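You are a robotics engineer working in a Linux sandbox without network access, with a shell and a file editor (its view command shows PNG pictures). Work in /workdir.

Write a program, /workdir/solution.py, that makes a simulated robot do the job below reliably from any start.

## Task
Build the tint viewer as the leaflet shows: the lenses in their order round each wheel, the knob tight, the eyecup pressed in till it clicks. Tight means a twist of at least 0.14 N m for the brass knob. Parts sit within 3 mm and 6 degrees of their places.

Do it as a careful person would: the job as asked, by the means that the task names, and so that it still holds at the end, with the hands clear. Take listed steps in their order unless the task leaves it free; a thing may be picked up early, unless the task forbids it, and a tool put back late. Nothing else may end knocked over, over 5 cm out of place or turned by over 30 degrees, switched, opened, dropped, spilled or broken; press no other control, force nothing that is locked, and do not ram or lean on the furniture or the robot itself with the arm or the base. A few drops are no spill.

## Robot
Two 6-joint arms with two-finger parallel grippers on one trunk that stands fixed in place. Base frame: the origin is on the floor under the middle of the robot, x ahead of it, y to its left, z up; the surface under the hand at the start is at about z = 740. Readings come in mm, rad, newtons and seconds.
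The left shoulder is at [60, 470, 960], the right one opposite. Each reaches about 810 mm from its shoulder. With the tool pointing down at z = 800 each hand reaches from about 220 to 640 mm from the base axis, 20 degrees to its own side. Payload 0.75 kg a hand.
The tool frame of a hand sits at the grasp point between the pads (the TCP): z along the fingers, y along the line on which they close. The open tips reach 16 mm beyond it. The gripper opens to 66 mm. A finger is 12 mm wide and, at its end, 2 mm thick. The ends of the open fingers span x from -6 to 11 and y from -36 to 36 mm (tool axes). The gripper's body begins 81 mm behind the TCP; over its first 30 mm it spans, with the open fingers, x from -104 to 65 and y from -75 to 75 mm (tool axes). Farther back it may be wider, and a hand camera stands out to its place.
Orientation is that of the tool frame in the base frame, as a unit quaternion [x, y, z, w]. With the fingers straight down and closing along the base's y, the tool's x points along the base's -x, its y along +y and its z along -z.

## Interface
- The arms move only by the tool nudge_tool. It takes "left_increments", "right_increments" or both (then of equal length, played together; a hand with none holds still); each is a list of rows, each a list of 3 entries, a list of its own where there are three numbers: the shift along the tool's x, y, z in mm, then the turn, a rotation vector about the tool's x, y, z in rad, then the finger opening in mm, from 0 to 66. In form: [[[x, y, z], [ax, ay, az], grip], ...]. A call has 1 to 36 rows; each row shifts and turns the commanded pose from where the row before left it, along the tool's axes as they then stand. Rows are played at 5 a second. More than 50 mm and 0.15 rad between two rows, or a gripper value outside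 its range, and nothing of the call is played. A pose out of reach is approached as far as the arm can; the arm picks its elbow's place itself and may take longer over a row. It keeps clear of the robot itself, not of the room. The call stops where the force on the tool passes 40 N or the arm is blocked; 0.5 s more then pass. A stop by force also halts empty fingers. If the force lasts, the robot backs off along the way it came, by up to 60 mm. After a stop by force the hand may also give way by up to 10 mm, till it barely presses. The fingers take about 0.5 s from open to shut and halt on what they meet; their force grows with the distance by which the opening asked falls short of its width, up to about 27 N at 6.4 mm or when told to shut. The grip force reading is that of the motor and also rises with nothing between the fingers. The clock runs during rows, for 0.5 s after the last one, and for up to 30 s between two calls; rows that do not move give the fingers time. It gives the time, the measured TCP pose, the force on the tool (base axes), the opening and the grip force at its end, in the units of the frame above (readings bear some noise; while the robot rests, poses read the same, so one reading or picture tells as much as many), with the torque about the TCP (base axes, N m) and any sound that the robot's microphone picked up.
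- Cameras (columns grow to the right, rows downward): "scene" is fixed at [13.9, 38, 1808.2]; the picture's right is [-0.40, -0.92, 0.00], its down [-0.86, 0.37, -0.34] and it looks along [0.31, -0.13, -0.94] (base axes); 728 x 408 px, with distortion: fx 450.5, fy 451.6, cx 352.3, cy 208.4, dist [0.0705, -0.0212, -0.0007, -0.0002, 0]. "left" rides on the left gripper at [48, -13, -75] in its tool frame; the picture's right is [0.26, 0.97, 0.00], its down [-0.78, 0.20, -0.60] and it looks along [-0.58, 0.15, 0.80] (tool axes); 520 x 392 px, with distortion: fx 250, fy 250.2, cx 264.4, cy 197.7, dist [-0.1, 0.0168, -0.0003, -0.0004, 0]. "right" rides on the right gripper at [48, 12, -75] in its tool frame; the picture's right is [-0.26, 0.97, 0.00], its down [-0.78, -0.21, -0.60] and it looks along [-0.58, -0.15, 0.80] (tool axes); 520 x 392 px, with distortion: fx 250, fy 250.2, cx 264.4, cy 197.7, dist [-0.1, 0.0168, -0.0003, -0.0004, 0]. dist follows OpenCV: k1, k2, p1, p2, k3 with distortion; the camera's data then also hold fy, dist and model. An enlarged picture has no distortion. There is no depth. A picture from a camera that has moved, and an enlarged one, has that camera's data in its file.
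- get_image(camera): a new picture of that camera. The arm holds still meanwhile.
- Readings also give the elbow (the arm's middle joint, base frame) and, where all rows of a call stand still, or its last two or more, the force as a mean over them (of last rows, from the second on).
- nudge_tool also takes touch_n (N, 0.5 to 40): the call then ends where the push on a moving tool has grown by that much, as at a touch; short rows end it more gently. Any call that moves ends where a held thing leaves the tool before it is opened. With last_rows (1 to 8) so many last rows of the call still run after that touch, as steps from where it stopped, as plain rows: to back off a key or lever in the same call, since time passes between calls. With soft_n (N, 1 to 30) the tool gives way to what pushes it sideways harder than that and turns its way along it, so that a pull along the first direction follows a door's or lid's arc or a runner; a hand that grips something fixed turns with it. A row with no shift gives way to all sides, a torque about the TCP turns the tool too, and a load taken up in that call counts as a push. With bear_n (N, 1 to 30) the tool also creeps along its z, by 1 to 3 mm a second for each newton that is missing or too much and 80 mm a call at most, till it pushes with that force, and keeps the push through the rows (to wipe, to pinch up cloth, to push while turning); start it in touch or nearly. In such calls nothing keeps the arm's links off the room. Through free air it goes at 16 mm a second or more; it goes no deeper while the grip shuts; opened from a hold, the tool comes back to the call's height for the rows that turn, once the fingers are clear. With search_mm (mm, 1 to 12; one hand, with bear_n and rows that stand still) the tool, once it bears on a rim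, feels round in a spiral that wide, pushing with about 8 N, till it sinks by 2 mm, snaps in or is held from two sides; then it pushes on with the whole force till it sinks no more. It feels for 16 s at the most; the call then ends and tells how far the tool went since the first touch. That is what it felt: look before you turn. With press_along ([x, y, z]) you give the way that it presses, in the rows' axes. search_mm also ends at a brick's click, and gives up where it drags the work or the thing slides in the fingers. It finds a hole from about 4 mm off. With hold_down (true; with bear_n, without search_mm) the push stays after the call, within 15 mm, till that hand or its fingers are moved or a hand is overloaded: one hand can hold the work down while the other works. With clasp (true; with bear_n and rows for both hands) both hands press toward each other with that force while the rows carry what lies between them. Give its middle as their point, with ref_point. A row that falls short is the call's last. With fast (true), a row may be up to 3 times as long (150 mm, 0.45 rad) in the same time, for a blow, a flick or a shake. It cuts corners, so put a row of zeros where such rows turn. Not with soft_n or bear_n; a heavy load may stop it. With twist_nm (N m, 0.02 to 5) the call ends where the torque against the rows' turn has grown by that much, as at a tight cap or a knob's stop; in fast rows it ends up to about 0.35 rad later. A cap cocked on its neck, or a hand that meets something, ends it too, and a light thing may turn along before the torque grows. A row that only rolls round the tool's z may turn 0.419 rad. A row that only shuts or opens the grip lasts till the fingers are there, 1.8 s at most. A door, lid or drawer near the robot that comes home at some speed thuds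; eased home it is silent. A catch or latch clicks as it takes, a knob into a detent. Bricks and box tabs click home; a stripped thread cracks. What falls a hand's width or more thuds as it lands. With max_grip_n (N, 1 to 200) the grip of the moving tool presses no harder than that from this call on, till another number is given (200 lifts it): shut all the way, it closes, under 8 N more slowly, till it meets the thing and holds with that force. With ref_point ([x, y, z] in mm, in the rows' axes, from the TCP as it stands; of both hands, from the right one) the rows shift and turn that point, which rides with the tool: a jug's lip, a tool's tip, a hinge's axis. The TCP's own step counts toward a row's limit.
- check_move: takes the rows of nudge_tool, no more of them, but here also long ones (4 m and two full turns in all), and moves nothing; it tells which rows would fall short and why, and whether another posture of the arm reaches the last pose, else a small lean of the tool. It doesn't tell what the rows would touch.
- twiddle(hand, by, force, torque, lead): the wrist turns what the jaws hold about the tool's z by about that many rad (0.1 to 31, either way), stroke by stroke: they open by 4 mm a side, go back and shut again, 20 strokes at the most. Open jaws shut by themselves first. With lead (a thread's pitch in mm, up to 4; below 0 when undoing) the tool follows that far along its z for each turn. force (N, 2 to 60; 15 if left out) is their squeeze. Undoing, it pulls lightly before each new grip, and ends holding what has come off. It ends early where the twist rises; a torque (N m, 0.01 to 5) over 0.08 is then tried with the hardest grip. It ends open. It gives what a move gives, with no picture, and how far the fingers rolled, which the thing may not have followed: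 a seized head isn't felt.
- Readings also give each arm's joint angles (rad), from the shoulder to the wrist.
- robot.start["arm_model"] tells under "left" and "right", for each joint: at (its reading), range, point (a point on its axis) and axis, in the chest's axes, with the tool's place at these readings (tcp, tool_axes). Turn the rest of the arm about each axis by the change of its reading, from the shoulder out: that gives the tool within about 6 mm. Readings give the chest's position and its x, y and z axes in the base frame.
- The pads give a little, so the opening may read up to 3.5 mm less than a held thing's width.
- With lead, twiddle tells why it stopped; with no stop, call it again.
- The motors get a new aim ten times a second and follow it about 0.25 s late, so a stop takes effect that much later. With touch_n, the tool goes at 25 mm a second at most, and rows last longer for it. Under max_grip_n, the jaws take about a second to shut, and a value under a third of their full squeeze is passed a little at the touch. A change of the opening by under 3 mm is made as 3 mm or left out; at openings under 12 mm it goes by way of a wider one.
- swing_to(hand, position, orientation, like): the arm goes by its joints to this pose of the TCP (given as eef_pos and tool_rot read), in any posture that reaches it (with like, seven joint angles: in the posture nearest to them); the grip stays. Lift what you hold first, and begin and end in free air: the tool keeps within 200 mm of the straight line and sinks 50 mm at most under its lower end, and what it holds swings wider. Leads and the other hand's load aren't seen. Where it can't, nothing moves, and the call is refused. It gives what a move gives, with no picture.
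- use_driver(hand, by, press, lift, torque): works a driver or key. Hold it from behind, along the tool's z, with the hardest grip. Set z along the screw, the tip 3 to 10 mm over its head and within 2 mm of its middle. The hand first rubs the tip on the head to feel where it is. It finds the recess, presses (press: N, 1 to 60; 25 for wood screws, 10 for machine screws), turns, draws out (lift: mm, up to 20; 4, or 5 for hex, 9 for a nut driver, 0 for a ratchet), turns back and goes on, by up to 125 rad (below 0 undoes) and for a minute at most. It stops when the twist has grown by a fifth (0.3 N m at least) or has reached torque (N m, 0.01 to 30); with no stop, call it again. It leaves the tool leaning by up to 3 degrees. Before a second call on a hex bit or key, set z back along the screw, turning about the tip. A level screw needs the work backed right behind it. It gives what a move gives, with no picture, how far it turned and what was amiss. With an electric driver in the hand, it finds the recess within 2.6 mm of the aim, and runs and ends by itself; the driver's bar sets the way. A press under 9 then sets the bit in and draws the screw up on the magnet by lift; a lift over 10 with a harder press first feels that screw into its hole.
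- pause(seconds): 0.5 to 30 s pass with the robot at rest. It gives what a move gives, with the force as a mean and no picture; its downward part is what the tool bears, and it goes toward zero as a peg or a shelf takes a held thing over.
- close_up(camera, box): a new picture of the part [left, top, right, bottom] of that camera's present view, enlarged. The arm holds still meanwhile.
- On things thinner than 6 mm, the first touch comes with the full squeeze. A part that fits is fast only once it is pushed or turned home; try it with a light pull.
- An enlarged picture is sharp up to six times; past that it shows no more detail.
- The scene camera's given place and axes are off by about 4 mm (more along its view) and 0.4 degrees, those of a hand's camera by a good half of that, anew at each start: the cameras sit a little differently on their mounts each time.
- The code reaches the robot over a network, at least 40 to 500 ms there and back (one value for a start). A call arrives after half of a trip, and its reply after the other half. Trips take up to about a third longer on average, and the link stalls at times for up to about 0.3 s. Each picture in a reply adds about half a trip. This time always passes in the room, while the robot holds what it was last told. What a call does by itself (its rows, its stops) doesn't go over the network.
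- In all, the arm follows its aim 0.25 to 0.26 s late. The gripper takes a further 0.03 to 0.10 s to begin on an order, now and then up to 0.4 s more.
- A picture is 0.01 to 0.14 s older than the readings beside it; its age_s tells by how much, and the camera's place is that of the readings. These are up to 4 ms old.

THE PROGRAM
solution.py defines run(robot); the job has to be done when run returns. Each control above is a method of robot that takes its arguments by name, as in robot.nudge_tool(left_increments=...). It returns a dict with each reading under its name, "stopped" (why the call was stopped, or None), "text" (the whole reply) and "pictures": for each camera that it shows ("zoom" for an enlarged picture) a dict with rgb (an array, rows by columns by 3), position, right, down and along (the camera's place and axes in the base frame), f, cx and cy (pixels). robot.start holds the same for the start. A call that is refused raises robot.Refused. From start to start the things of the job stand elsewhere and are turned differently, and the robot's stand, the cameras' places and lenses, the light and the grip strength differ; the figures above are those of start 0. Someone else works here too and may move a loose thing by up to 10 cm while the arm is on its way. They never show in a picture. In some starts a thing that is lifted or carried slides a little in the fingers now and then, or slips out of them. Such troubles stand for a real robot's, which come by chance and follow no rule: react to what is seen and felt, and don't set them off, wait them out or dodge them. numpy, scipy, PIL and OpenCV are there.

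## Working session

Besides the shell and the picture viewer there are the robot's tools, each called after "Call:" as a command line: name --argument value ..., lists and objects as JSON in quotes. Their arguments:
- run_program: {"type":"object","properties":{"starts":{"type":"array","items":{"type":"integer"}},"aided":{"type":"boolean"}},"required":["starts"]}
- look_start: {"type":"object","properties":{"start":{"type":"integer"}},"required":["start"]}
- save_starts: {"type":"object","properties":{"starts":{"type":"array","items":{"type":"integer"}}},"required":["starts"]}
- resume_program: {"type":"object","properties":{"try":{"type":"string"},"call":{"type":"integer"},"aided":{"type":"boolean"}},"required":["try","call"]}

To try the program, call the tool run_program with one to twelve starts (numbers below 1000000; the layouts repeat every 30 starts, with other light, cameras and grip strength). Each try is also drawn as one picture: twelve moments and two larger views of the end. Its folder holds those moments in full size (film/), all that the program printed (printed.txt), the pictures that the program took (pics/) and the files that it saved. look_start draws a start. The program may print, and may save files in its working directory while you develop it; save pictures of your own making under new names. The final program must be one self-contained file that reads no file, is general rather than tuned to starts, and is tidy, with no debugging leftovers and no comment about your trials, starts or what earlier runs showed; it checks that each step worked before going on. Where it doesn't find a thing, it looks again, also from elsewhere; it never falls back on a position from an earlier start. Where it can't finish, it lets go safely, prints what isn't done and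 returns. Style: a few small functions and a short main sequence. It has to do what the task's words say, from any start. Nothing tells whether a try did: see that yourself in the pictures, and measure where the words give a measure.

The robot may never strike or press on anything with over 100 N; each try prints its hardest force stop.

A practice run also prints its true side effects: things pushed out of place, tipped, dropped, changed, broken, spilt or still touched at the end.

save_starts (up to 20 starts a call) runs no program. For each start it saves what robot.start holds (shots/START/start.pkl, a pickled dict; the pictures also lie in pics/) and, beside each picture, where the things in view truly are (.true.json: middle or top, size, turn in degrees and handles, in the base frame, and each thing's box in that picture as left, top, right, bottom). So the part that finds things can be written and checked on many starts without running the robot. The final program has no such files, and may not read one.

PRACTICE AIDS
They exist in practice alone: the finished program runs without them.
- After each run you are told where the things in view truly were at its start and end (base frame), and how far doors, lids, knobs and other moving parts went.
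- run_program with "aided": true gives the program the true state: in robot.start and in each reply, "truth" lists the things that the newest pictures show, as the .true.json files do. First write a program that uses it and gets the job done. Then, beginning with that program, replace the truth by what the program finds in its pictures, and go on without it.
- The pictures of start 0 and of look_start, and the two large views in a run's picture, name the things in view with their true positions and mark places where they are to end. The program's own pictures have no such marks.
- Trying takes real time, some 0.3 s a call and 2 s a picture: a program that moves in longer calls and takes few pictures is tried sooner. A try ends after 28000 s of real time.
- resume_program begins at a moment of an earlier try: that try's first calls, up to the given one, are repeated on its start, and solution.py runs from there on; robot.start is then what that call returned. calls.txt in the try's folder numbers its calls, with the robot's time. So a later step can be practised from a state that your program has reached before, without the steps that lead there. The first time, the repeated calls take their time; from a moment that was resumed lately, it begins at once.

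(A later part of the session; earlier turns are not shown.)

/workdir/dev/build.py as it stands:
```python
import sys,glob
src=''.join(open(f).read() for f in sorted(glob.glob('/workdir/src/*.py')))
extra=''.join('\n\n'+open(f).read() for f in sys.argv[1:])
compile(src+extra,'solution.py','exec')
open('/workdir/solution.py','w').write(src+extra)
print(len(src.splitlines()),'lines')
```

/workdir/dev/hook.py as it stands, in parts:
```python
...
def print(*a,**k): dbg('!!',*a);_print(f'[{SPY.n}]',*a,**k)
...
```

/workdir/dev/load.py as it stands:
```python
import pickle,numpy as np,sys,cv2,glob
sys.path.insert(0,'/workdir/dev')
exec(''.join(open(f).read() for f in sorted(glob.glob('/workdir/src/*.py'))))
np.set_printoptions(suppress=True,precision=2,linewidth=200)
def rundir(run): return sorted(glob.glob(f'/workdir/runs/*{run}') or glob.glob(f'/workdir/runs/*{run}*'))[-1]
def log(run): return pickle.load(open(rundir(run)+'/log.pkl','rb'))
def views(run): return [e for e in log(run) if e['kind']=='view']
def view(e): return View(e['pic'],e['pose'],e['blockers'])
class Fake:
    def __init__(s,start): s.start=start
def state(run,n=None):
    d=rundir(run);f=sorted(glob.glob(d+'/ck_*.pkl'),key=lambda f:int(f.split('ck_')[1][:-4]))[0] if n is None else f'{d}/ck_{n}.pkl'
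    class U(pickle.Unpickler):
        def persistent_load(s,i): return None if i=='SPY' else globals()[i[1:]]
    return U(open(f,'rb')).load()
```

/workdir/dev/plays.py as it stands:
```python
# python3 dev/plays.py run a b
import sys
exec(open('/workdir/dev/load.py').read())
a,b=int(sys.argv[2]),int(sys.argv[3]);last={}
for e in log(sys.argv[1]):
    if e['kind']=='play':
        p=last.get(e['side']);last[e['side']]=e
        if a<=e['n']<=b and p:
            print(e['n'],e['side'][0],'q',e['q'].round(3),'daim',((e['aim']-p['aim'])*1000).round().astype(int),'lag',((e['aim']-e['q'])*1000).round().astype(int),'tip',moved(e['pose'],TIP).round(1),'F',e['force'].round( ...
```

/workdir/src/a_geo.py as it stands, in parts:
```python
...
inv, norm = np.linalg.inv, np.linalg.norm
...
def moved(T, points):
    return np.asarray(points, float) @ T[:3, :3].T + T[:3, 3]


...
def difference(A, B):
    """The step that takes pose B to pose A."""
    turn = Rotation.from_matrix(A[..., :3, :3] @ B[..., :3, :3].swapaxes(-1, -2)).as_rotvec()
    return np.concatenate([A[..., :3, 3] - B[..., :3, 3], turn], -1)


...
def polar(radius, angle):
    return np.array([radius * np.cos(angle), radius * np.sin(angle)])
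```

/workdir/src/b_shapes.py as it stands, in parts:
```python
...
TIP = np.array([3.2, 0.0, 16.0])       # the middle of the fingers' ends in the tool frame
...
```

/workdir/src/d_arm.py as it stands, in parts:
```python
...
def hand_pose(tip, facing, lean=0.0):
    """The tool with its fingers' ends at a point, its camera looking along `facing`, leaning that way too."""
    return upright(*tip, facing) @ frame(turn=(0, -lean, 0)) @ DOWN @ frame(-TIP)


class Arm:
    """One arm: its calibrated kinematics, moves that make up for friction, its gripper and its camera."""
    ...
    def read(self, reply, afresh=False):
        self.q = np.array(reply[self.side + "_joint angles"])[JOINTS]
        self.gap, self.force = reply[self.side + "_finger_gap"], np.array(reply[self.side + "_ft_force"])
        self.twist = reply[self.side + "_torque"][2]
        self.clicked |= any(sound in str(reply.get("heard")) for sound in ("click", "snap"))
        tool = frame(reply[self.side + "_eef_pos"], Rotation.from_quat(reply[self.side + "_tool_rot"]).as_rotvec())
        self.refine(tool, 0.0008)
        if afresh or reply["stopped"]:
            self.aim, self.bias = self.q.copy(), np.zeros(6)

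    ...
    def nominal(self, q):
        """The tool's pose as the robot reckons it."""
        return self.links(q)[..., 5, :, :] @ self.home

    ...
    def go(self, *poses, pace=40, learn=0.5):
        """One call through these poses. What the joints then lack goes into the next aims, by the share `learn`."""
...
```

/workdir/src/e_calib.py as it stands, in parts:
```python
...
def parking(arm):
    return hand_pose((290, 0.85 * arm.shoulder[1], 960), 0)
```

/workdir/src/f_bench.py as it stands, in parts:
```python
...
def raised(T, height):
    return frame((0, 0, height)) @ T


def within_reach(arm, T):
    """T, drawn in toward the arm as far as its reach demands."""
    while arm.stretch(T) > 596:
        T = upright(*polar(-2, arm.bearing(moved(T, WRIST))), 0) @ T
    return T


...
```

```bash
cd /workdir && python3 dev/plays.py 026_start1 208 250; python3 dev/plays.py 026_start1 367 380;  python3 dev/plays.py 026_start1 942 952; cut -c1-190 runs/026_start1/dbg.txt | tail -42
```

```text
208 l q [ 0.68  0.61  1.65 -0.06  0.92 -0.1 ] daim [  0 -48  -7   1  38   1] lag [  0 -26   6   2   3  -2] tip [412.8 192.2 767.5] F [ 2. -0. -2.]
209 l q [ 0.95  1.    0.8  -0.06  1.39 -0.64] daim [ 278  411 -845   -3  462 -532] lag [  5  -5  17   3 -10   2] tip [400.2   9.  793.7] F [-3.  6.  0.]
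212 l q [ 0.96  1.01  0.82 -0.06  1.36 -0.64] daim [  3   7  35   3 -39   7] lag [  5  -8  30   6 -12   6] tip [399.    8.3 781.6] F [0. 0. 0.]
213 l q [ 0.96  1.01  0.81 -0.06  1.37 -0.63] daim [ -3 -14 -10   6  12  -1] lag [  2 -22  27  11 -17   3] tip [398.    9.5 783.6] F [-3.  2.  0.]
214 l q [ 0.96  1.01  0.81 -0.06  1.37 -0.63] daim [ 0  0 -7  3 -1  0] lag [  2 -23  24  10 -17   3] tip [398.1   7.9 784.5] F [-2.  2. -0.]
215 l q [ 0.96  1.01  0.81 -0.06  1.37 -0.63] daim [ 0  1 -5  0 10  1] lag [  2 -22  19  10  -7   5] tip [398.1   7.9 784.5] F [-1.  1. -1.]
216 l q [ 0.96  1.01  0.79 -0.06  1.39 -0.63] daim [0 0 0 1 2 1] lag [  2 -23  31  11 -20  -1] tip [398.    7.7 787.6] F [-1.  2.  0.]
217 l q [ 0.96  1.01  0.82 -0.06  1.34 -0.63] daim [  2  11  31  -8 -47  -2] lag [  4 -11  39   3 -19   1] tip [400.1   4.7 781.1] F [ 1. -2.  1.]
218 l q [ 0.96  1.01  0.82 -0.06  1.34 -0.63] daim [  1 -26   4   1   1   3] lag [  5 -42  40   5 -15   2] tip [399.2   5.8 776.9] F [ 5. -6.  1.]
219 l q [ 0.96  1.01  0.83 -0.06  1.33 -0.63] daim [ -1  41   2  -2 -10  -1] lag [  3   1  34   3 -17   1] tip [399.2   5.8 776. ] F [-4.  6.  9.]
220 l q [ 0.96  1.02  0.82 -0.06  1.33 -0.63] daim [  1 -32   2   1   2   1] lag [  5 -37  48   4 -19   4] tip [400.2   4.4 776.3] F [ 4. -7.  1.]
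221 l q [ 0.96  1.02  0.82 -0.06  1.33 -0.64] daim [ 1  0  0  0 -1  1] lag [  4 -37  47   4 -22   8] tip [399.1   4.5 775.9] F [ 4. -6.  3.]
222 l q [ 0.96  1.01  0.83 -0.06  1.32 -0.63] daim [0 0 0 0 0 0] lag [  4 -32  36   4 -13   7] tip [398.8   4.6 775.9] F [ 5. -7.  2.]
223 l q [ 0.96  1.01  0.78 -0.06  1.38 -0.63] daim [ -3 -20 -53  -4  49  -7] lag [ -1 -49  30   1 -19  -1] tip [399.7   2.7 790.7] F [-1.  1. -1.]
224 l q [ 0.96  0.99  0.8  -0.06  1.38 -0.63] daim [ -3 -15  21  -3   9   5] lag [  0 -45  37  -1 -13   4] tip [401.1   5.4 797.8] F [ 4. -6. -2.]
227 l q [ 0.97  1.03  0.75 -0.08  1.42 -0.6 ] daim [ 12  65 -51 -19  30  36] lag [  3 -16  34  -1 -21   5] tip [399.3   5.  791.6] F [-3.  5.  0.]
228 l q [ 0.97  1.05  0.73 -0.1   1.43 -0.56] daim [  9  27 -21 -14  22  38] lag [  4 -12  26   1 -12   4] tip [396.2   6.9 782.2] F [-5.  5.  0.]
229 l q [ 0.97  1.05  0.73 -0.1   1.44 -0.56] daim [ -3 -17   3   9   7  -4] lag [  0 -29  33  10 -16   0] tip [395.5   7.7 783.6] F [-3.  3. -1.]
230 l q [ 0.97  1.05  0.73 -0.1   1.45 -0.56] daim [ 0  0 -4  2  4  0] lag [  1 -30  30  11 -16  -1] tip [395.1   8.1 783.8] F [-3.  4. -0.]
231 l q [ 0.97  1.05  0.73 -0.1   1.45 -0.56] daim [ 0  0 -1  2 -1  0] lag [  1 -29  28  13 -17  -1] tip [395.1   8.1 783.9] F [-2.  3. -0.]
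232 l q [ 0.97  1.05  0.72 -0.09  1.45 -0.56] daim [0 0 0 2 0 0] lag [  0 -29  36   6 -22   0] tip [393.9   6.  786.1] F [ 1. -1.  0.]
233 l q [ 0.97  1.06  0.74 -0.09  1.42 -0.56] daim [  1  24  19  -9 -30   5] lag [  2 -10  39   4 -19   5] tip [396.3   5.7 777.9] F [ 1. -2.  1.]
234 l q [ 0.97  1.06  0.74 -0.1   1.41 -0.56] daim [ 0  7  4  2 -8  2] lag [  2  -4  37   8 -17   5] tip [396.6   5.6 775.7] F [ 1. -0. 10.]
235 l q [ 0.97  1.05  0.75 -0.09  1.4  -0.56] daim [  1 -32   1   1   2   0] lag [  6 -33  33   6 -10   5] tip [397.4   5.9 775.9] F [ 4. -7.  1.]
236 l q [ 0.97  1.06  0.73 -0.09  1.42 -0.56] daim [ 1  0  0  0 -1  1] lag [  6 -43  52   6 -25   5] tip [397.9   5.7 775.7] F [ 4. -6.  0.]
237 l q [ 0.97  1.06  0.74 -0.09  1.41 -0.56] daim [0 0 0 0 0 0] lag [  5 -36  38   5 -18   6] tip [396.6   6.1 775.7] F [ 5. -7.  1.]
238 l q [ 0.97  1.05  0.7  -0.09  1.46 -0.56] daim [ -5 -15 -56  -5  54  -8] lag [  0 -47  23   2 -14  -2] tip [397.3   5.2 790.3] F [ 1.  0. -2.]
239 l q [ 0.94  0.92  0.94 -0.01  1.27  2.26] daim [ -37 -125  244   85 -191 2827] lag [ -1 -39  28   4 -13   7] tip [397.4   4.9 797.2] F [ 5. -5. -1.]
242 l q [0.93 0.89 1.05 0.03 1.15 2.27] daim [ -11  -23  100   50 -114   10] lag [ -2 -34  19   9  -9   1] tip [393.4   6.2 782.6] F [ 4. -5. -2.]
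243 l q [0.93 0.89 1.05 0.04 1.16 2.27] daim [ 2 15 -5  4  8 -6] lag [  0 -19  14  11  -8  -5] tip [391.9   7.1 782.2] F [ 1. -1. -0.]
244 l q [0.93 0.89 1.05 0.04 1.16 2.27] daim [ 0  0  0  2 -6 -1] lag [  0 -19  14  10 -14  -5] tip [391.5   6.8 782.3] F [-0.  1. -0.]
245 l q [0.93 0.89 1.05 0.04 1.16 2.27] daim [ 0  0  0  0 -1  0] lag [  0 -19  19   8 -18  -4] tip [391.8   5.6 783.9] F [-2.  2.  0.]
246 l q [0.93 0.89 1.05 0.04 1.16 2.27] daim [ 0  0 -5 -5 10  3] lag [  0 -19  14   3  -8   0] tip [391.7   5.5 783.9] F [ 1.  0. -1.]
247 l q [0.93 0.9  1.05 0.04 1.14 2.27] daim [ -1  28  13   2 -25  -3] lag [  0  -1  22   4 -11   0] tip [392.7   4.4 777.4] F [-0. -0.  2.]
248 l q [0.93 0.9  1.05 0.04 1.14 2.27] daim [ 0  8  3  0 -8  0] lag [  3   4  24   4 -17   1] tip [393.8   5.3 775.7] F [-1.  4.  6.]
249 l q [0.93 0.91 1.05 0.04 1.13 2.27] daim [  2 -31   1   0   1   1] lag [  5 -35  24   6 -12   1] tip [393.1   6.3 770.5] F [ 4. -4.  0.]
250 l q [0.93 0.91 1.06 0.04 1.13 2.27] daim [0 0 0 0 0 0] lag [  3 -33  21   7  -8  -1] tip [392.7   6.1 770.3] F [ 3. -6. -1.]
367 r q [0.62 0.31 2.21 0.08 0.48 0.17] daim [  1 -58  -9  10  52 -13] lag [  3 -14   1 -10  -8   8] tip [ 340.9 -260.4  768.5] F [ 0. -1. -2.]
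368 r q [ 0.86  1.    0.76  0.1   1.23 -0.01] daim [  236   711 -1437    37   744  -180] lag [ 3  3 12  0 -9  3] tip [445.2   0.5 796.9] F [-0.  1.  0.]
371 r q [0.86 1.01 0.8  0.1  1.19 0.02] daim [ -2   9  35   0 -42  36] lag [ 1  1 15  0 -9  9] tip [444.5  -1.  781.4] F [0. 1. 1.]
372 r q [0.86 1.01 0.78 0.1  1.21 0.02] daim [  2 -16  -8   1  12  -4] lag [  3 -15  21   0 -17   3] tip [444.3  -1.4 785.3] F [-3. -4. -0.]
373 r q [0.86 1.01 0.78 0.11 1.21 0.02] daim [  0   0 -14   3  12  -3] lag [  2 -15  15   1 -12  -1] tip [444.   -0.4 787.4] F [-2. -2.  0.]
374 r q [0.86 1.01 0.76 0.11 1.23 0.02] daim [ 0  0 -7 -2  9 -2] lag [  3 -15  25  -2 -17   0] tip [445.1   0.9 792.6] F [-4. -4.  1.]
375 r q [0.86 1.01 0.76 0.11 1.24 0.02] daim [  0   0 -18   0  20   0] lag [  3 -15   8  -2  -5   0] tip [444.1  -0.  793. ] F [ 3.  3. -1.]
376 r q [0.86 1.02 0.8  0.11 1.17 0.02] daim [ -1  24  53   5 -70  -2] lag [  2   1  19  -1 -12   3] tip [443.7   0.2 775.7] F [-0.  0.  2.]
377 r q [0.86 1.02 0.8  0.11 1.17 0.01] daim [ 0  6  4 -3 -8  4] lag [  2   6  19  -5 -15   8] tip [443.7   0.2 774.2] F [-2. -4.  8.]
378 r q [0.86 1.02 0.8  0.1  1.17 0.02] daim [  2 -33   2   0   0   1] lag [  3 -27  23   2 -20   3] tip [444.2  -1.  774.2] F [3. 2. 2.]
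379 r q [0.86 1.03 0.81 0.11 1.16 0.02] daim [1 0 0 0 0 0] lag [  5 -30  18  -1 -11   3] tip [444.4  -1.  771.2] F [5. 4. 0.]
380 r q [0.86 1.02 0.82 0.11 1.15 0.02] daim [0 0 0 0 0 0] lag [  5 -25   7  -1  -1   2] tip [444.   -1.1 770.8] F [ 5.  4. -1.]
942 r q [0.48 0.87 0.97 0.12 1.3  0.  ] daim [-367  122   72    0 -149  168] lag [  0 -16  49  -8 -22  21] tip [ 542.2 -199.6  810.1] F [ 1. -1.  1.]
944 r q [ 0.48  0.9   0.97  0.12  1.29 -0.  ] daim [  0  31 -12   1 -22   0] lag [ -1 -16  39  -9 -27  24] tip [ 541.3 -199.9  793.1] F [-4. -2.  1.]
945 r q [0.48 0.9  1.   0.12 1.24 0.  ] daim [  0 -30  39  -5 -52   6] lag [  0 -46  49 -14 -29  27] tip [ 543.2 -199.1  784.8] F [ 3.  2. -1.]
946 r q [0.48 0.91 1.04 0.11 1.18 0.01] daim [  1  42  35  -6 -50   7] lag [  0  -9  41 -14 -18  26] tip [ 542.5 -200.7  770. ] F [ 0. -1.  2.]
947 r q [0.48 0.92 1.04 0.11 1.17 0.01] daim [ 0  5 -2  2 -7 -2] lag [  0 -15  39 -12 -23  24] tip [ 540.8 -201.6  763.5] F [-4. -2.  0.]
948 r q [0.48 0.92 1.05 0.11 1.16 0.01] daim [  0 -20  11  -3  -8   1] lag [  0 -34  42 -16 -19  26] tip [ 541.3 -201.5  762. ] F [ 4.  1. -1.]
949 r q [0.48 0.92 1.07 0.1  1.15 0.02] daim [ 1 28 10 -3 -5  2] lag [  1  -7  37 -10 -13  22] tip [ 539.2 -204.2  757.4] F [1. 1. 0.]
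950 r q [0.48 0.92 1.06 0.11 1.17 0.01] daim [ -1 -19  -4   7   9  -6] lag [  0 -26  40  -8 -23  25] tip [ 537.3 -204.1  759.5] F [-2. -1. -0.]
952 r q [ 0.48  0.9   1.02  0.12  1.22 -0.01] daim [  0 -28 -51   7  57 -25] lag [ -1 -40  32 -12 -11  20] tip [ 541.8 -198.2  779.1] F [ 3.  1. -1.]
[935 1520s]   roll -0.23 twist 0.24 lag 0.054 [ 0.    0.01 -0.  ] [1.6 0.  0.1] 
[936 1521s]   roll -0.18 twist 0.27 lag 0.052 [ 0.1   0.21 -0.02] [ 0.8 -0.5  0.6] 
[937 1522s]   roll -0.13 twist 0.3 lag 0.058 [-0.03 -0.03 -0.01] [ 0.3 -0.1 -0.3] 
[938 1523s]   grip 42 gap 41.8 [0. 0. 0.] [ 0.  -0.  -1.9]
[941 1526s]   sight KNOB [-0.7 -3.9  1. ] [ 0. -0. -0.] 0.87
[941 1526s] == checkpoint step 25 eyecup
[941 1526s] route right lean 0.0 facing 30 60 from [ 538. -204.  745.] to [359. -32. 818.] 
[943 1529s]   sight EYECUP [-0.8 -0.3 -0.2] [ 0.  -0.  -0.2] 0.96
[950 1539s]   trim 1 [0.1 0.1 4.3] [0.  0.1 0.2]
[951 1539s]   sight EYECUP [-0.1  0.3 -0.1] [ 0.  -0.  -0.2] 0.95
[951 1539s] !! eyecup: the fingers did not get round it
[953 1542s] route right lean 0.0 facing 29 60 from [ 537. -204.  745.] to [359. -32. 818.] 
[955 1543s]   sight EYECUP [ 0.2 -0.3  0.3] [ 0.  -0.  -0.2] 0.95
[963 1554s]   trim 3 [ 0.3 -0.5  3.6] [-0.5  0.2  0.1]
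[964 1554s]   sight EYECUP [-0.2  0.2 -0.4] [ 0.  -0.  -0.2] 0.95
[964 1554s] !! eyecup: the fingers did not get round it
[966 1557s] route right lean 0.0 facing 29 60 from [ 537. -204.  745.] to [359. -32. 818.] 
[968 1558s]   sight EYECUP [ 0.  -0.2  0.3] [ 0.  -0.  -0.2] 0.94
[976 1569s]   trim 3 [ 0.1  0.7 -0.4] [-0.1  0.2 -0.2]
[977 1569s]   sight EYECUP [-0.   0.4 -0.4] [ 0.  -0.  -0.3] 0.95
[978 1571s]   grip 0 gap 39.6 [ 0.2  0.4 -0. ] [ 0.1 -0.1  0. ]
[981 1577s]   hold [-0.1  0.1  0. ] [-0.1  0.  19.3] 0.95 gap 39.6
[982 1577s]   sight BRIDGE NONE 0.44
[985 1585s]   sight BRIDGE [ 1.4 -1.3 -1.6] [ 0.   0.  -1.3] 0.55
[988 1596s]   sight BRIDGE [-0.6 -0.2  0.5] [0.  0.  0.1] 0.54
[993 1602s]   trim 4 [-1.6 -1.8 -4. ] [ 0.5 -2.1 -0.1]
[996 1611s]   lower 8>12.2(4.8) 2>5.3(3.6) W2>1.6(1.7) -2>0.9(1.3) | [-1.1 -0.5  0.9] [ 0.  -0.1  0. ]
[997 1612s]   grip 50 gap 49.6 [ 0.3 -0.2 -1.1] [-0.1 -0.   0. ]
[1000 1615s]   sight EYECUP [-0.9 -1.   1.4] [ 0. -0. -0.] 0.94
[1000 1615s] == checkpoint step 26 pressing the eyecup in
[1002 1617s]   sight BRIDGE [-0.6 -0.9  0.5] [0.  0.  0.1] 0.79
[1005 1622s]   trim 1 [ 0.2 -0.1 -0.2] [-0.3 -0.1 -0.2]
[1007 1624s]   push 6 [-0.1 -0.1 -0.2] [-0.   0.   0.2] [-0.1 -0.2  9.3] [ 0. 30. -1.  4. 10. 25.] gap 32.6
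[1008 1625s]   push 11 [-0.1 -0.3 -0.4] [-0.1 -0.1  0.2] [-1.2 -0.7 17.2] [-0. 40.  7.  6. 10. 24.] gap 32.6
[1009 1626s]   TEXT heard: snap ['heard']
[1009 1626s]   push 16 [-0.1 -0.4 -1.6] [-0.1  0.   0.2] [ 3.2  3.2 21.8] [ 1. 49. 15.  4. 12. 25.] gap 32.6
[1010 1628s]   push 20 [ 0.  -0.5 -1.7] [-0.1 -0.   0.2] [ 2.1  2.2 26.4] [ 1. 59. 19.  5. 14. 25.] gap 32.6
[1011 1630s]   push 0 [-0.2  0.1  0.5] [-0.1  0.1 -0. ] [-1.8 -2.2  4. ] [-0. 17. -7.  3.  6. 20.] gap 32.6
[1013 1633s] !! The tint viewer is built.
[1014 1634s]   grip 66 gap 65.9 [-0.2 -0.  -0.3] [0.  0.1 0. ]
[1016 1637s]   grip 42.6 gap 42.5 [-0.3  0.3  1.4] [ 0.2 -0.1  0. ]
[1017 1640s] !! real 2295 s, cpu 76 s
```

```bash
cd /workdir; ls runs/026_start1 | head; head -c 1500 runs/026_start1/calls.txt
```

```text
calls.txt
ck_1000.pkl
ck_125.pkl
ck_154.pkl
ck_193.pkl
ck_253.pkl
ck_275.pkl
ck_302.pkl
ck_328.pkl
ck_355.pkl
1 2.0 s nudge_tool
2 4.6 s nudge_tool
3 6.5 s nudge_tool
4 6.6 s close_up
5 10.2 s nudge_tool
6 10.3 s close_up
7 13.3 s nudge_tool
8 13.4 s close_up
9 16.4 s nudge_tool
10 16.5 s close_up
11 19.3 s nudge_tool
12 19.4 s close_up
13 22.7 s nudge_tool
14 22.8 s close_up
15 26.4 s nudge_tool
16 26.5 s close_up
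17 29.5 s nudge_tool
18 29.6 s close_up
19 33.2 s nudge_tool
20 35.1 s nudge_tool
21 35.2 s close_up
22 38.6 s nudge_tool
23 38.7 s close_up
24 41.9 s nudge_tool
25 42.0 s close_up
26 45.1 s nudge_tool
27 45.2 s close_up
28 48.0 s nudge_tool
29 48.1 s close_up
30 53.2 s nudge_tool
31 53.3 s close_up
32 56.5 s nudge_tool
33 56.6 s close_up
34 60.3 s nudge_tool
35 62.5 s nudge_tool
36 62.7 s close_up
37 66.0 s nudge_tool
38 67.8 s nudge_tool
39 67.9 s close_up
40 70.8 s nudge_tool
41 72.7 s nudge_tool
42 72.8 s close_up
43 80.4 s nudge_tool
44 80.5 s close_up
45 83.4 s nudge_tool
46 83.6 s close_up
47 85.4 s nudge_tool
48 85.5 s close_up
49 87.0 s nudge_tool
50 87.1 s close_up
51 88.5 s nudge_tool
52 88.6 s close_up
53 90.1 s nudge_tool
54 90.2 s close_up
55 92.3 s nudge_tool
56 92.4 s close_up
57 94.3 s nudge_tool
58 94.4 s close_up
59 95.9 s nudge_tool
60 96.0 s close_up
61 99.1 s nudge_tool
62 100.8 s nudge_tool
63 100.9 s close_up
64 103.1 s nudge_tool
65 103.2 s close_up
66 104.8 s nudge_tool
67 105.0 s close_up
68 106.6 s nudge_tool
69 106.7 s close_up
70 108.6 s nudge_tool
71 108.7 s close_up
72 110.5 s nudge_tool
73 110.7 s close_up
74 112.5 s nudge_tool
75 112.7 s c
```

```bash
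cd /workdir && cat > /tmp/d.py <<'EOF'
exec(open('/workdir/dev/load.py').read())
L=log('026_start1');st=L[0]['start']
arms={s:Arm(Fake(st),s) for s in ('left','right')}
for side in arms:
    a=arms[side];print(side)
    for e in L:
        if e['kind']=='play' and e['side']==side and norm(moved(e['pose'],TIP)-moved(parking(a),TIP))<25:
            d=difference(a.nominal(e['aim']),a.nominal(e['q']))
            print(e['n'],d[:3].round(1),(d[3:]*1000).round(),((e['aim']-e['q'])*1000).round())
# still calls
print('still calls')
last={}
for e in L:
    if e['kind']=='play':
        p=last.get(e['side']);last[e['side']]=e
        if p and abs(e['aim']-p['aim']).max()<1e-9 and e['n']<500: print(e['n'],e['side'],((e['q']-p['q'])*1000).round(1),difference(e['pose'],p['pose'])[:3].round(1))
EOF
python3 /tmp/d.py
```

```text
left
1 [-1.1  2.2  1. ] [ 3. -4. -2.] [-4. -9.  4. -4.  2. -4.]
19 [-2.6  2.9 -0. ] [9. 4. 6.] [-2. -7.  6. -8.  8.  6.]
37 [-0.1  3.4 -0.3] [11. -1. -1.] [ -4.  -2.   3. -11.   1.  -2.]
61 [-2.3  2.  -0.6] [ 7. -1.  6.] [ 1. -8.  9. -8.  0.  9.]
85 [2.3 2.4 4.6] [  2. -10.   7.] [ -8.  -5. -12.  -5.   9.  -1.]
115 [-0.2  0.8  0.2] [8. 4. 0.] [ 3.  2. -3. -7.  6.  4.]
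120 [-4.2  2.4  0.9] [11.  3.  9.] [  4. -13.   8. -10.  12.  15.]
174 [-2.6  2.9  1.3] [ 6. -3.  7.] [ -2. -13.   7.  -7.   6.   6.]
276 [-2.6  1.9  0.9] [ 9. -2. -1.] [  3. -12.   7.  -9.   5.   5.]
356 [-6.4  2.   1.2] [9. 4. 1.] [  6. -20.  13.  -8.  14.   9.]
475 [-3.8  1.5  0.5] [6. 4. 7.] [  3. -10.   7.  -5.  10.  11.]
582 [-2.6  1.3 -0.3] [ 3. -4.  1.] [  2. -12.  11.  -4.  -2.   4.]
716 [-5.1  0.7 -9. ] [16. 24. -0.] [10. 12. 22. -8. -6. 12.]
851 [-3.6  0.5 -9.2] [11. 16.  0.] [  7.  11.  23.  -6. -15.  10.]
986 [-4.8  1.2 -8.3] [ 9. 14.  7.] [  4.   3.  27.  -4. -13.  13.]
1014 [-4.6  1.2 -7.9] [ 9. 13.  7.] [  4.   3.  26.  -4. -13.  13.]
1015 [ -4.9   0.9 -11.9] [20. 26. -5.] [ 12.  18.  28. -11. -14.  11.]
right
2 [-2.4 -1.5 -1.8] [ -9. -10.   3.] [  6. -12.  17. -12. -11.   7.]
34 [-1.2 -1.8 -0. ] [-10.   5.  -4.] [ 1. -1.  0. -9.  7.  8.]
40 [-0.8 -0.5 -0.5] [-14.  -6.   2.] [ 11.  -5.   5. -15.  -4.  13.]
80 [1.5 0.8 3.5] [ -7. -11.  -9.] [  9.  -5.  -9. -10.   3.  21.]
114 [-1.4 -1.7  0.6] [-10.  -1.  -4.] [  3.  -6.   2. -11.   4.  10.]
121 [-1.1 -0.8 -1.2] [-16.   8.   1.] [  9.   5.  -1. -15.   6.  13.]
171 [-0.9 -0.4  1.7] [-6. -8. -7.] [  6. -10.   2.  -8.   1.  16.]
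194 [-1.9 -1.6 -1.2] [-8. -1. -7.] [ 2. -7.  9. -8. -3. 11.]
329 [-1.  -0.3 -0.1] [ -9.  -5. -11.] [  8.  -7.   5. -10.  -4.  21.]
410 [-0.7 -0.6 -1.2] [-9. -5. -9.] [  6.  -5.   7. -10.  -8.  18.]
527 [-2.   0.7  0.4] [-11.  -7.  -7.] [ 15. -10.   6. -13.  -3.  26.]
608 [-1.2 -0.3  1.2] [ -7.  -5. -10.] [ 7. -9.  3. -9.  1. 20.]
758 [-0.2 -0.2 -0.5] [-2. -7. -8.] [ 3. -5.  6. -4. -8. 12.]
983 [-7.6  1.1  2.5] [-18.   3. -28.] [ 26. -25.  11. -17.  15.  61.]
1017 [-6.4  3.   2.2] [-15.   0. -25.] [ 30. -21.   9. -15.   8.  61.]
still calls
102 right [ 0.9  0.3  0.4  2.8 -1.4 -4.4] [-0.6  0.8 -0.3]
109 right [-0.9 -0.3  0.1 -5.  -1.6  6.2] [ 1.1 -0.5  0.2]
134 right [ 0.   1.1  0.5 -0.5 -1.2  0.1] [-0.1 -0.2 -0.5]
151 right [-0.6  4.2  0.3 -1.2  0.4  2.1] [-0.2 -1.1 -2.4]
166 right [ 0.3 -0.  -0.  -1.5  0.1 -0.4] [ 0.  -0.1  0. ]
190 right [-1.7  4.1 -2.7  1.4 -5.8 -0.3] [ 1.3  0.6 -1.5]
207 left [-0.1  0.1 -0.2 -0.1 -0.1 -0. ] [0.1 0.  0. ]
250 left [ 1.3 -1.2  3.2 -1.4 -3.5  1.9] [-0.4 -0.2 -0.2]
263 left [  0.7  -0.1   0.4   7.1   0.7 -13.8] [-0.8 -0.6 -0. ]
272 left [ 0.2  2.3  1.7  0.3 -0.3  0.2] [-0.6  0.6 -1.9]
287 right [ 0.  -0.1  0.2 -3.1 -3.7  4.2] [ 0.7 -0.2  0. ]
299 right [ 0.7  6.4 -1.  -5.2 -5.7  4.3] [ 0.7 -0.  -2.9]
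311 right [ 0.6  0.8  0.  -4.2 -3.2  3.3] [ 0.5 -0.1 -0.3]
325 right [-0.2 -1.4  3.4  3.9 -3.6  0.3] [-0.6  0.3 -0.2]
339 left [ 0.3  0.4  0.   5.2  4.1 -4.9] [ 0.3 -0.7  0.3]
352 left [ 0.1 -0.1  1.4 -0.6 -3.8 -0.3] [ 0.  -0.4 -0.2]
366 right [ 1.   0.5 -0.6  3.9 -2.8 -9.9] [ 0.1  1.  -0. ]
380 right [ 0.6 -5.  11.6 -0.6 -9.7  0.7] [-0.5 -0.1 -0.4]
396 right [ 0.4  0.1 -0.2 -0.6 -0.1  1.4] [-0.   0.1  0. ]
404 right [ 0.2  0.   0.6 -1.8  3.2 -0.8] [-0.3 -0.8 -0.2]
421 left [ 0.3 -0.   0.   0.1  0.   0.1] [-0.1 -0.1  0. ]
440 left [-3.8  4.8  2.2  0.6 -4.1  0.7] [ 1.5  1.8 -3.5]
455 left [-0.7 -0.2  0.5  6.2 -0.6 -8.5] [-0.1 -0.3  0. ]
471 left [-2.9  1.3  5.2 -6.9 -7.5  2.9] [ 2.3  1.8 -2.1]
485 right [ 0.3 -0.3  0.6 -3.6 -1.5  2.3] [ 0.3 -0.2  0. ]
497 right [-0.3  4.8 -0.  -0.4  1.7 -0.2] [-0.6 -0.9 -2.8]
```

```bash
cd /workdir
cat > /tmp/t.py <<'EOF'
def test(robot):
    arms=[Arm(robot,s) for s in ('left','right')]
    rng=np.random.default_rng(1)
    for arm in arms: arm.go(parking(arm),learn=0)
    for arm in arms:
        sg=np.sign(arm.shoulder[1])
        for rep in range(2):
            T=arm.nominal(arm.q)
            t0=robot.t
            r=robot.swing_to(hand=arm.side,position=T[:3,3].tolist(),orientation=Rotation.from_matrix(T[:3,:3]).as_quat().tolist(),like=list(robot.last[arm.side+'_joint angles']))
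            if rep==0 and sg>0: print(r['text'][:300].replace('\n',' | '))
            q0=arm.q.copy();arm.read(r);arm.aim=q0;print('swing',round(robot.t-t0,1),((arm.aim-arm.q)*1000).round())
        for k in range(12):
            out=rng.uniform(330,580);b=-sg*rng.uniform(0.2,1.0);lean=rng.uniform(0,0.25)
            P=arm.shoulder[:2]+polar(out,b)
            T=within_reach(arm,hand_pose((*P,885),b+rng.uniform(-.6,.6),lean))
            arm.go(T,learn=0)
            for dz in (-15,-21,-27,-10):
                arm.go(raised(T,dz),pace=10,learn=0)
        arm.go(parking(arm),learn=0)
EOF
python3 dev/build.py dev/hook.py /tmp/t.py
```

```text
1381 lines
```

Call:
run_program --starts '[1,13,18]'

```text
start 1: the program ran to its end; ended at 196 s after 128 calls; force stops 0; side effects: none; picture: runs/027_start1/film.png
truly, at the start (base frame, mm): tint viewer base middle [460.0, -31.0, 787.0], turned 82.0 degrees; white spacer middle [339.0, 134.0, 755.0], turned -90.0 degrees; white spacer middle [409.0, 134.0, 755.0], turned -90.0 degrees; white spacer middle [339.0, -194.0, 755.0], turned -90.0 degrees; lens wheel middle [533.0, 280.0, 754.0], turned -90.0 degrees; red tint lens middle [407.0, -324.0, 752.0], turned -90.0 degrees; orange tint lens middle [337.0, 332.0, 752.0], turned -90.0 degrees; yellow tint lens middle [337.0, -256.0, 752.0], turned -90.0 degrees; green tint lens middle [407.0, 196.0, 752.0], turned -90.0 degrees; brown tint lens middle [337.0, 264.0, 752.0], turned -90.0 degrees; grey tint lens middle [407.0, -392.0, 752.0], turned -90.0 degrees; lens wheel middle [533.0, -340.0, 754.0], turned -90.0 degrees; blue tint lens middle [407.0, 332.0, 752.0], turned -90.0 degrees; teal tint lens middle [337.0, -392.0, 752.0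], turned -90.0 degrees; cream tint lens middle [407.0, 264.0, 752.0], turned -90.0 degrees; pink tint lens middle [406.0, -217.0, 752.0], turned -12.0 degrees
truly, at the end (base frame, mm): tint viewer base middle [460.0, -31.0, 787.0], turned 82.0 degrees; white spacer middle [339.0, 134.0, 755.0], turned -90.0 degrees; white spacer middle [409.0, 134.0, 755.0], turned -90.0 degrees; white spacer middle [339.0, -194.0, 755.0], turned -90.0 degrees; lens wheel middle [533.0, 280.0, 754.0], turned -90.0 degrees; red tint lens middle [407.0, -324.0, 752.0], turned -90.0 degrees; orange tint lens middle [337.0, 332.0, 752.0], turned -90.0 degrees; yellow tint lens middle [337.0, -256.0, 752.0], turned -90.0 degrees; green tint lens middle [407.0, 196.0, 752.0], turned -90.0 degrees; brown tint lens middle [337.0, 264.0, 752.0], turned -90.0 degrees; grey tint lens middle [407.0, -392.0, 752.0], turned -90.0 degrees; lens wheel middle [533.0, -340.0, 754.0], turned -90.0 degrees; blue tint lens middle [407.0, 332.0, 752.0], turned -90.0 degrees; teal tint lens middle [337.0, -392.0, 752.0], turned -90.0 degrees; cream tint lens middle [407.0, 264.0, 752.0], turned -90.0 degrees; pink tint lens middle [406.0, -217.0, 752.0], turned -12.0 degrees
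[3] t: 5.5 | left_eef_pos: [292.9, 398.8, 973.8] | left_tool_rot: [-0.001, 1.0, -0.004, -0.002] | left_ft_force: [-0.4, 0.5, 1.6] | left_torque: [-0.01, 0.03, -0.01] | left_finger_gap: 65.9 | left_finger_force: 0.0 | left_joint angles: [0.291, -0.335, 0.0, 2.208, 0.009, 1.272, 0.29] | left_elbow: [18.9, 481.9, 1262.9] | 
[3] swing 0.9 [ 5.  1. -3. -3.  1.  5.]
[4] swing 0.8 [-0. -0. -1. -0.  0.  0.]
[66] swing 0.9 [-0.  1. -2. -0.  1. -0.]
[67] swing 0.8 [ 0. -1. -2. -0. -0.  0.]
[128] real 109 s, cpu 1 s

start 13: the program ran to its end; ended at 235 s after 128 calls; force stops 0; side effects: none; picture: runs/027_start13/film.png
truly, at the start (base frame, mm): tint viewer base middle [500.0, 23.0, 787.0], turned -84.0 degrees; white spacer middle [339.0, 184.0, 755.0], turned -90.0 degrees; white spacer middle [409.0, 184.0, 755.0], turned -90.0 degrees; white spacer middle [339.0, -144.0, 755.0], turned -90.0 degrees; lens wheel middle [533.0, 330.0, 754.0], turned -90.0 degrees; red tint lens middle [407.0, -274.0, 752.0], turned -90.0 degrees; orange tint lens middle [337.0, 382.0, 752.0], turned -90.0 degrees; yellow tint lens middle [316.0, -206.0, 752.0], turned 4.0 degrees; green tint lens middle [413.0, 256.0, 752.0], turned 173.0 degrees; brown tint lens middle [337.0, 314.0, 752.0], turned -90.0 degrees; lens wheel middle [533.0, -290.0, 754.0], turned -90.0 degrees; blue tint lens middle [407.0, 382.0, 752.0], turned -90.0 degrees; teal tint lens middle [337.0, -342.0, 752.0], turned -90.0 degrees; cream tint lens middle [407.0, 314.0, 752.0], turned -90.0 degrees; pink tint lens middle [378.0, -202.0, 752.0], turned 92.0 degrees; purple tint lens middle [350.0, -400.0, 749.0], turned -89.0 degrees
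truly, at the end (base frame, mm): tint viewer base middle [500.0, 23.0, 787.0], turned -84.0 degrees; white spacer middle [339.0, 184.0, 755.0], turned -90.0 degrees; white spacer middle [409.0, 184.0, 755.0], turned -90.0 degrees; white spacer middle [339.0, -144.0, 755.0], turned -90.0 degrees; lens wheel middle [533.0, 330.0, 754.0], turned -90.0 degrees; red tint lens middle [407.0, -274.0, 752.0], turned -90.0 degrees; orange tint lens middle [337.0, 382.0, 752.0], turned -90.0 degrees; yellow tint lens middle [316.0, -206.0, 752.0], turned 4.0 degrees; green tint lens middle [413.0, 256.0, 752.0], turned 173.0 degrees; brown tint lens middle [337.0, 314.0, 752.0], turned -90.0 degrees; grey tint lens middle [401.0, -328.0, 752.0], turned -2.0 degrees; lens wheel middle [533.0, -290.0, 754.0], turned -90.0 degrees; blue tint lens middle [407.0, 382.0, 752.0], turned -90.0 degrees; teal tint lens middle [337.0, -342.0, 752.0], turned -90.0 degrees; cream tint lens middle [407.0, 314.0, 752.0], turned -90.0 degrees; pink tint lens middle [378.0, -202.0, 752.0], turned 92.0 degrees
[3] t: 6.6 | left_eef_pos: [292.5, 400.0, 973.8] | left_tool_rot: [0.0, 1.0, -0.001, -0.003] | left_ft_force: [0.7, -0.7, 0.6] | left_torque: [-0.02, 0.0, 0.01] | left_finger_gap: 66.0 | left_finger_force: 0.1 | left_joint angles: [0.29, -0.335, 0.0, 2.21, 0.003, 1.274, 0.288] | left_elbow: [19.0, 481.9, 1263.1] | right_
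[3] swing 1.1 [ 0. -0. -3.  0.  2.  1.]
[4] swing 1.2 [ 0. -0. -0. -0. -1.  0.]
[66] swing 1.1 [ 1.  1. -4. -1.  1.  2.]
[67] swing 1.1 [-0. -3. -2. -1. -1.  0.]
[128] real 126 s, cpu 1 s

start 18: the program ran to its end; ended at 211 s after 128 calls; force stops 0; side effects: none; picture: runs/027_start18/film.png
truly, at the start (base frame, mm): tint viewer base middle [501.0, -114.0, 787.0], turned -83.0 degrees; white spacer middle [389.0, 34.0, 755.0], turned -90.0 degrees; white spacer middle [459.0, 34.0, 755.0], turned -90.0 degrees; white spacer middle [389.0, -294.0, 755.0], turned -90.0 degrees; lens wheel middle [583.0, 180.0, 754.0], turned -90.0 degrees; red tint lens middle [457.0, -424.0, 752.0], turned -90.0 degrees; orange tint lens middle [387.0, 232.0, 752.0], turned -90.0 degrees; yellow tint lens middle [387.0, -356.0, 752.0], turned -90.0 degrees; green tint lens middle [457.0, 96.0, 752.0], turned -90.0 degrees; brown tint lens middle [387.0, 164.0, 752.0], turned -90.0 degrees; grey tint lens middle [457.0, -492.0, 752.0], turned -90.0 degrees; lens wheel middle [583.0, -440.0, 754.0], turned -90.0 degrees; blue tint lens middle [457.0, 232.0, 752.0], turned -90.0 degrees; teal tint lens middle [455.0, -552.0, 747.0], turned 175.0 degrees; cream tint lens middle [457.0, 164.0, 752.0], turned -90.0 degrees; pink tint lens middle [447.0, -300.0, 752.0], turned 75.0 degrees
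truly, at the end (base frame, mm): tint viewer base middle [501.0, -114.0, 787.0], turned -83.0 degrees; white spacer middle [389.0, 34.0, 755.0], turned -90.0 degrees; white spacer middle [459.0, 34.0, 755.0], turned -90.0 degrees; white spacer middle [389.0, -294.0, 755.0], turned -90.0 degrees; lens wheel middle [583.0, 180.0, 754.0], turned -90.0 degrees; red tint lens middle [457.0, -424.0, 752.0], turned -90.0 degrees; orange tint lens middle [387.0, 232.0, 752.0], turned -90.0 degrees; yellow tint lens middle [387.0, -356.0, 752.0], turned -90.0 degrees; green tint lens middle [457.0, 96.0, 752.0], turned -90.0 degrees; brown tint lens middle [387.0, 164.0, 752.0], turned -90.0 degrees; grey tint lens middle [457.0, -492.0, 752.0], turned -90.0 degrees; lens wheel middle [583.0, -440.0, 754.0], turned -90.0 degrees; blue tint lens middle [457.0, 232.0, 752.0], turned -90.0 degrees; teal tint lens middle [455.0, -552.0, 747.0], turned 175.0 degrees; cream tint lens middle [457.0, 164.0, 752.0], turned -90.0 degrees; pink tint lens middle [447.0, -300.0, 752.0], turned 75.0 degrees
[3] t: 6.3 | left_eef_pos: [292.5, 398.6, 973.8] | left_tool_rot: [-0.001, 1.0, -0.005, -0.002] | left_ft_force: [-0.1, -0.2, 0.3] | left_torque: [-0.04, -0.1, -0.01] | left_finger_gap: 65.9 | left_finger_force: 0.0 | left_joint angles: [0.29, -0.337, 0.0, 2.21, 0.012, 1.269, 0.286] | left_elbow: [19.0, 481.9, 1262.8] | 
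[3] swing 0.9 [ 0.  1. -3.  0.  2.  0.]
[4] swing 1.0 [ 0. -0. -1.  0.  1.  0.]
[66] swing 1.0 [ 0.  0. -1. -0. -0.  2.]
[67] swing 0.9 [-0. -0. -0.  0.  0.  0.]
[128] real 116 s, cpu 1 s
```

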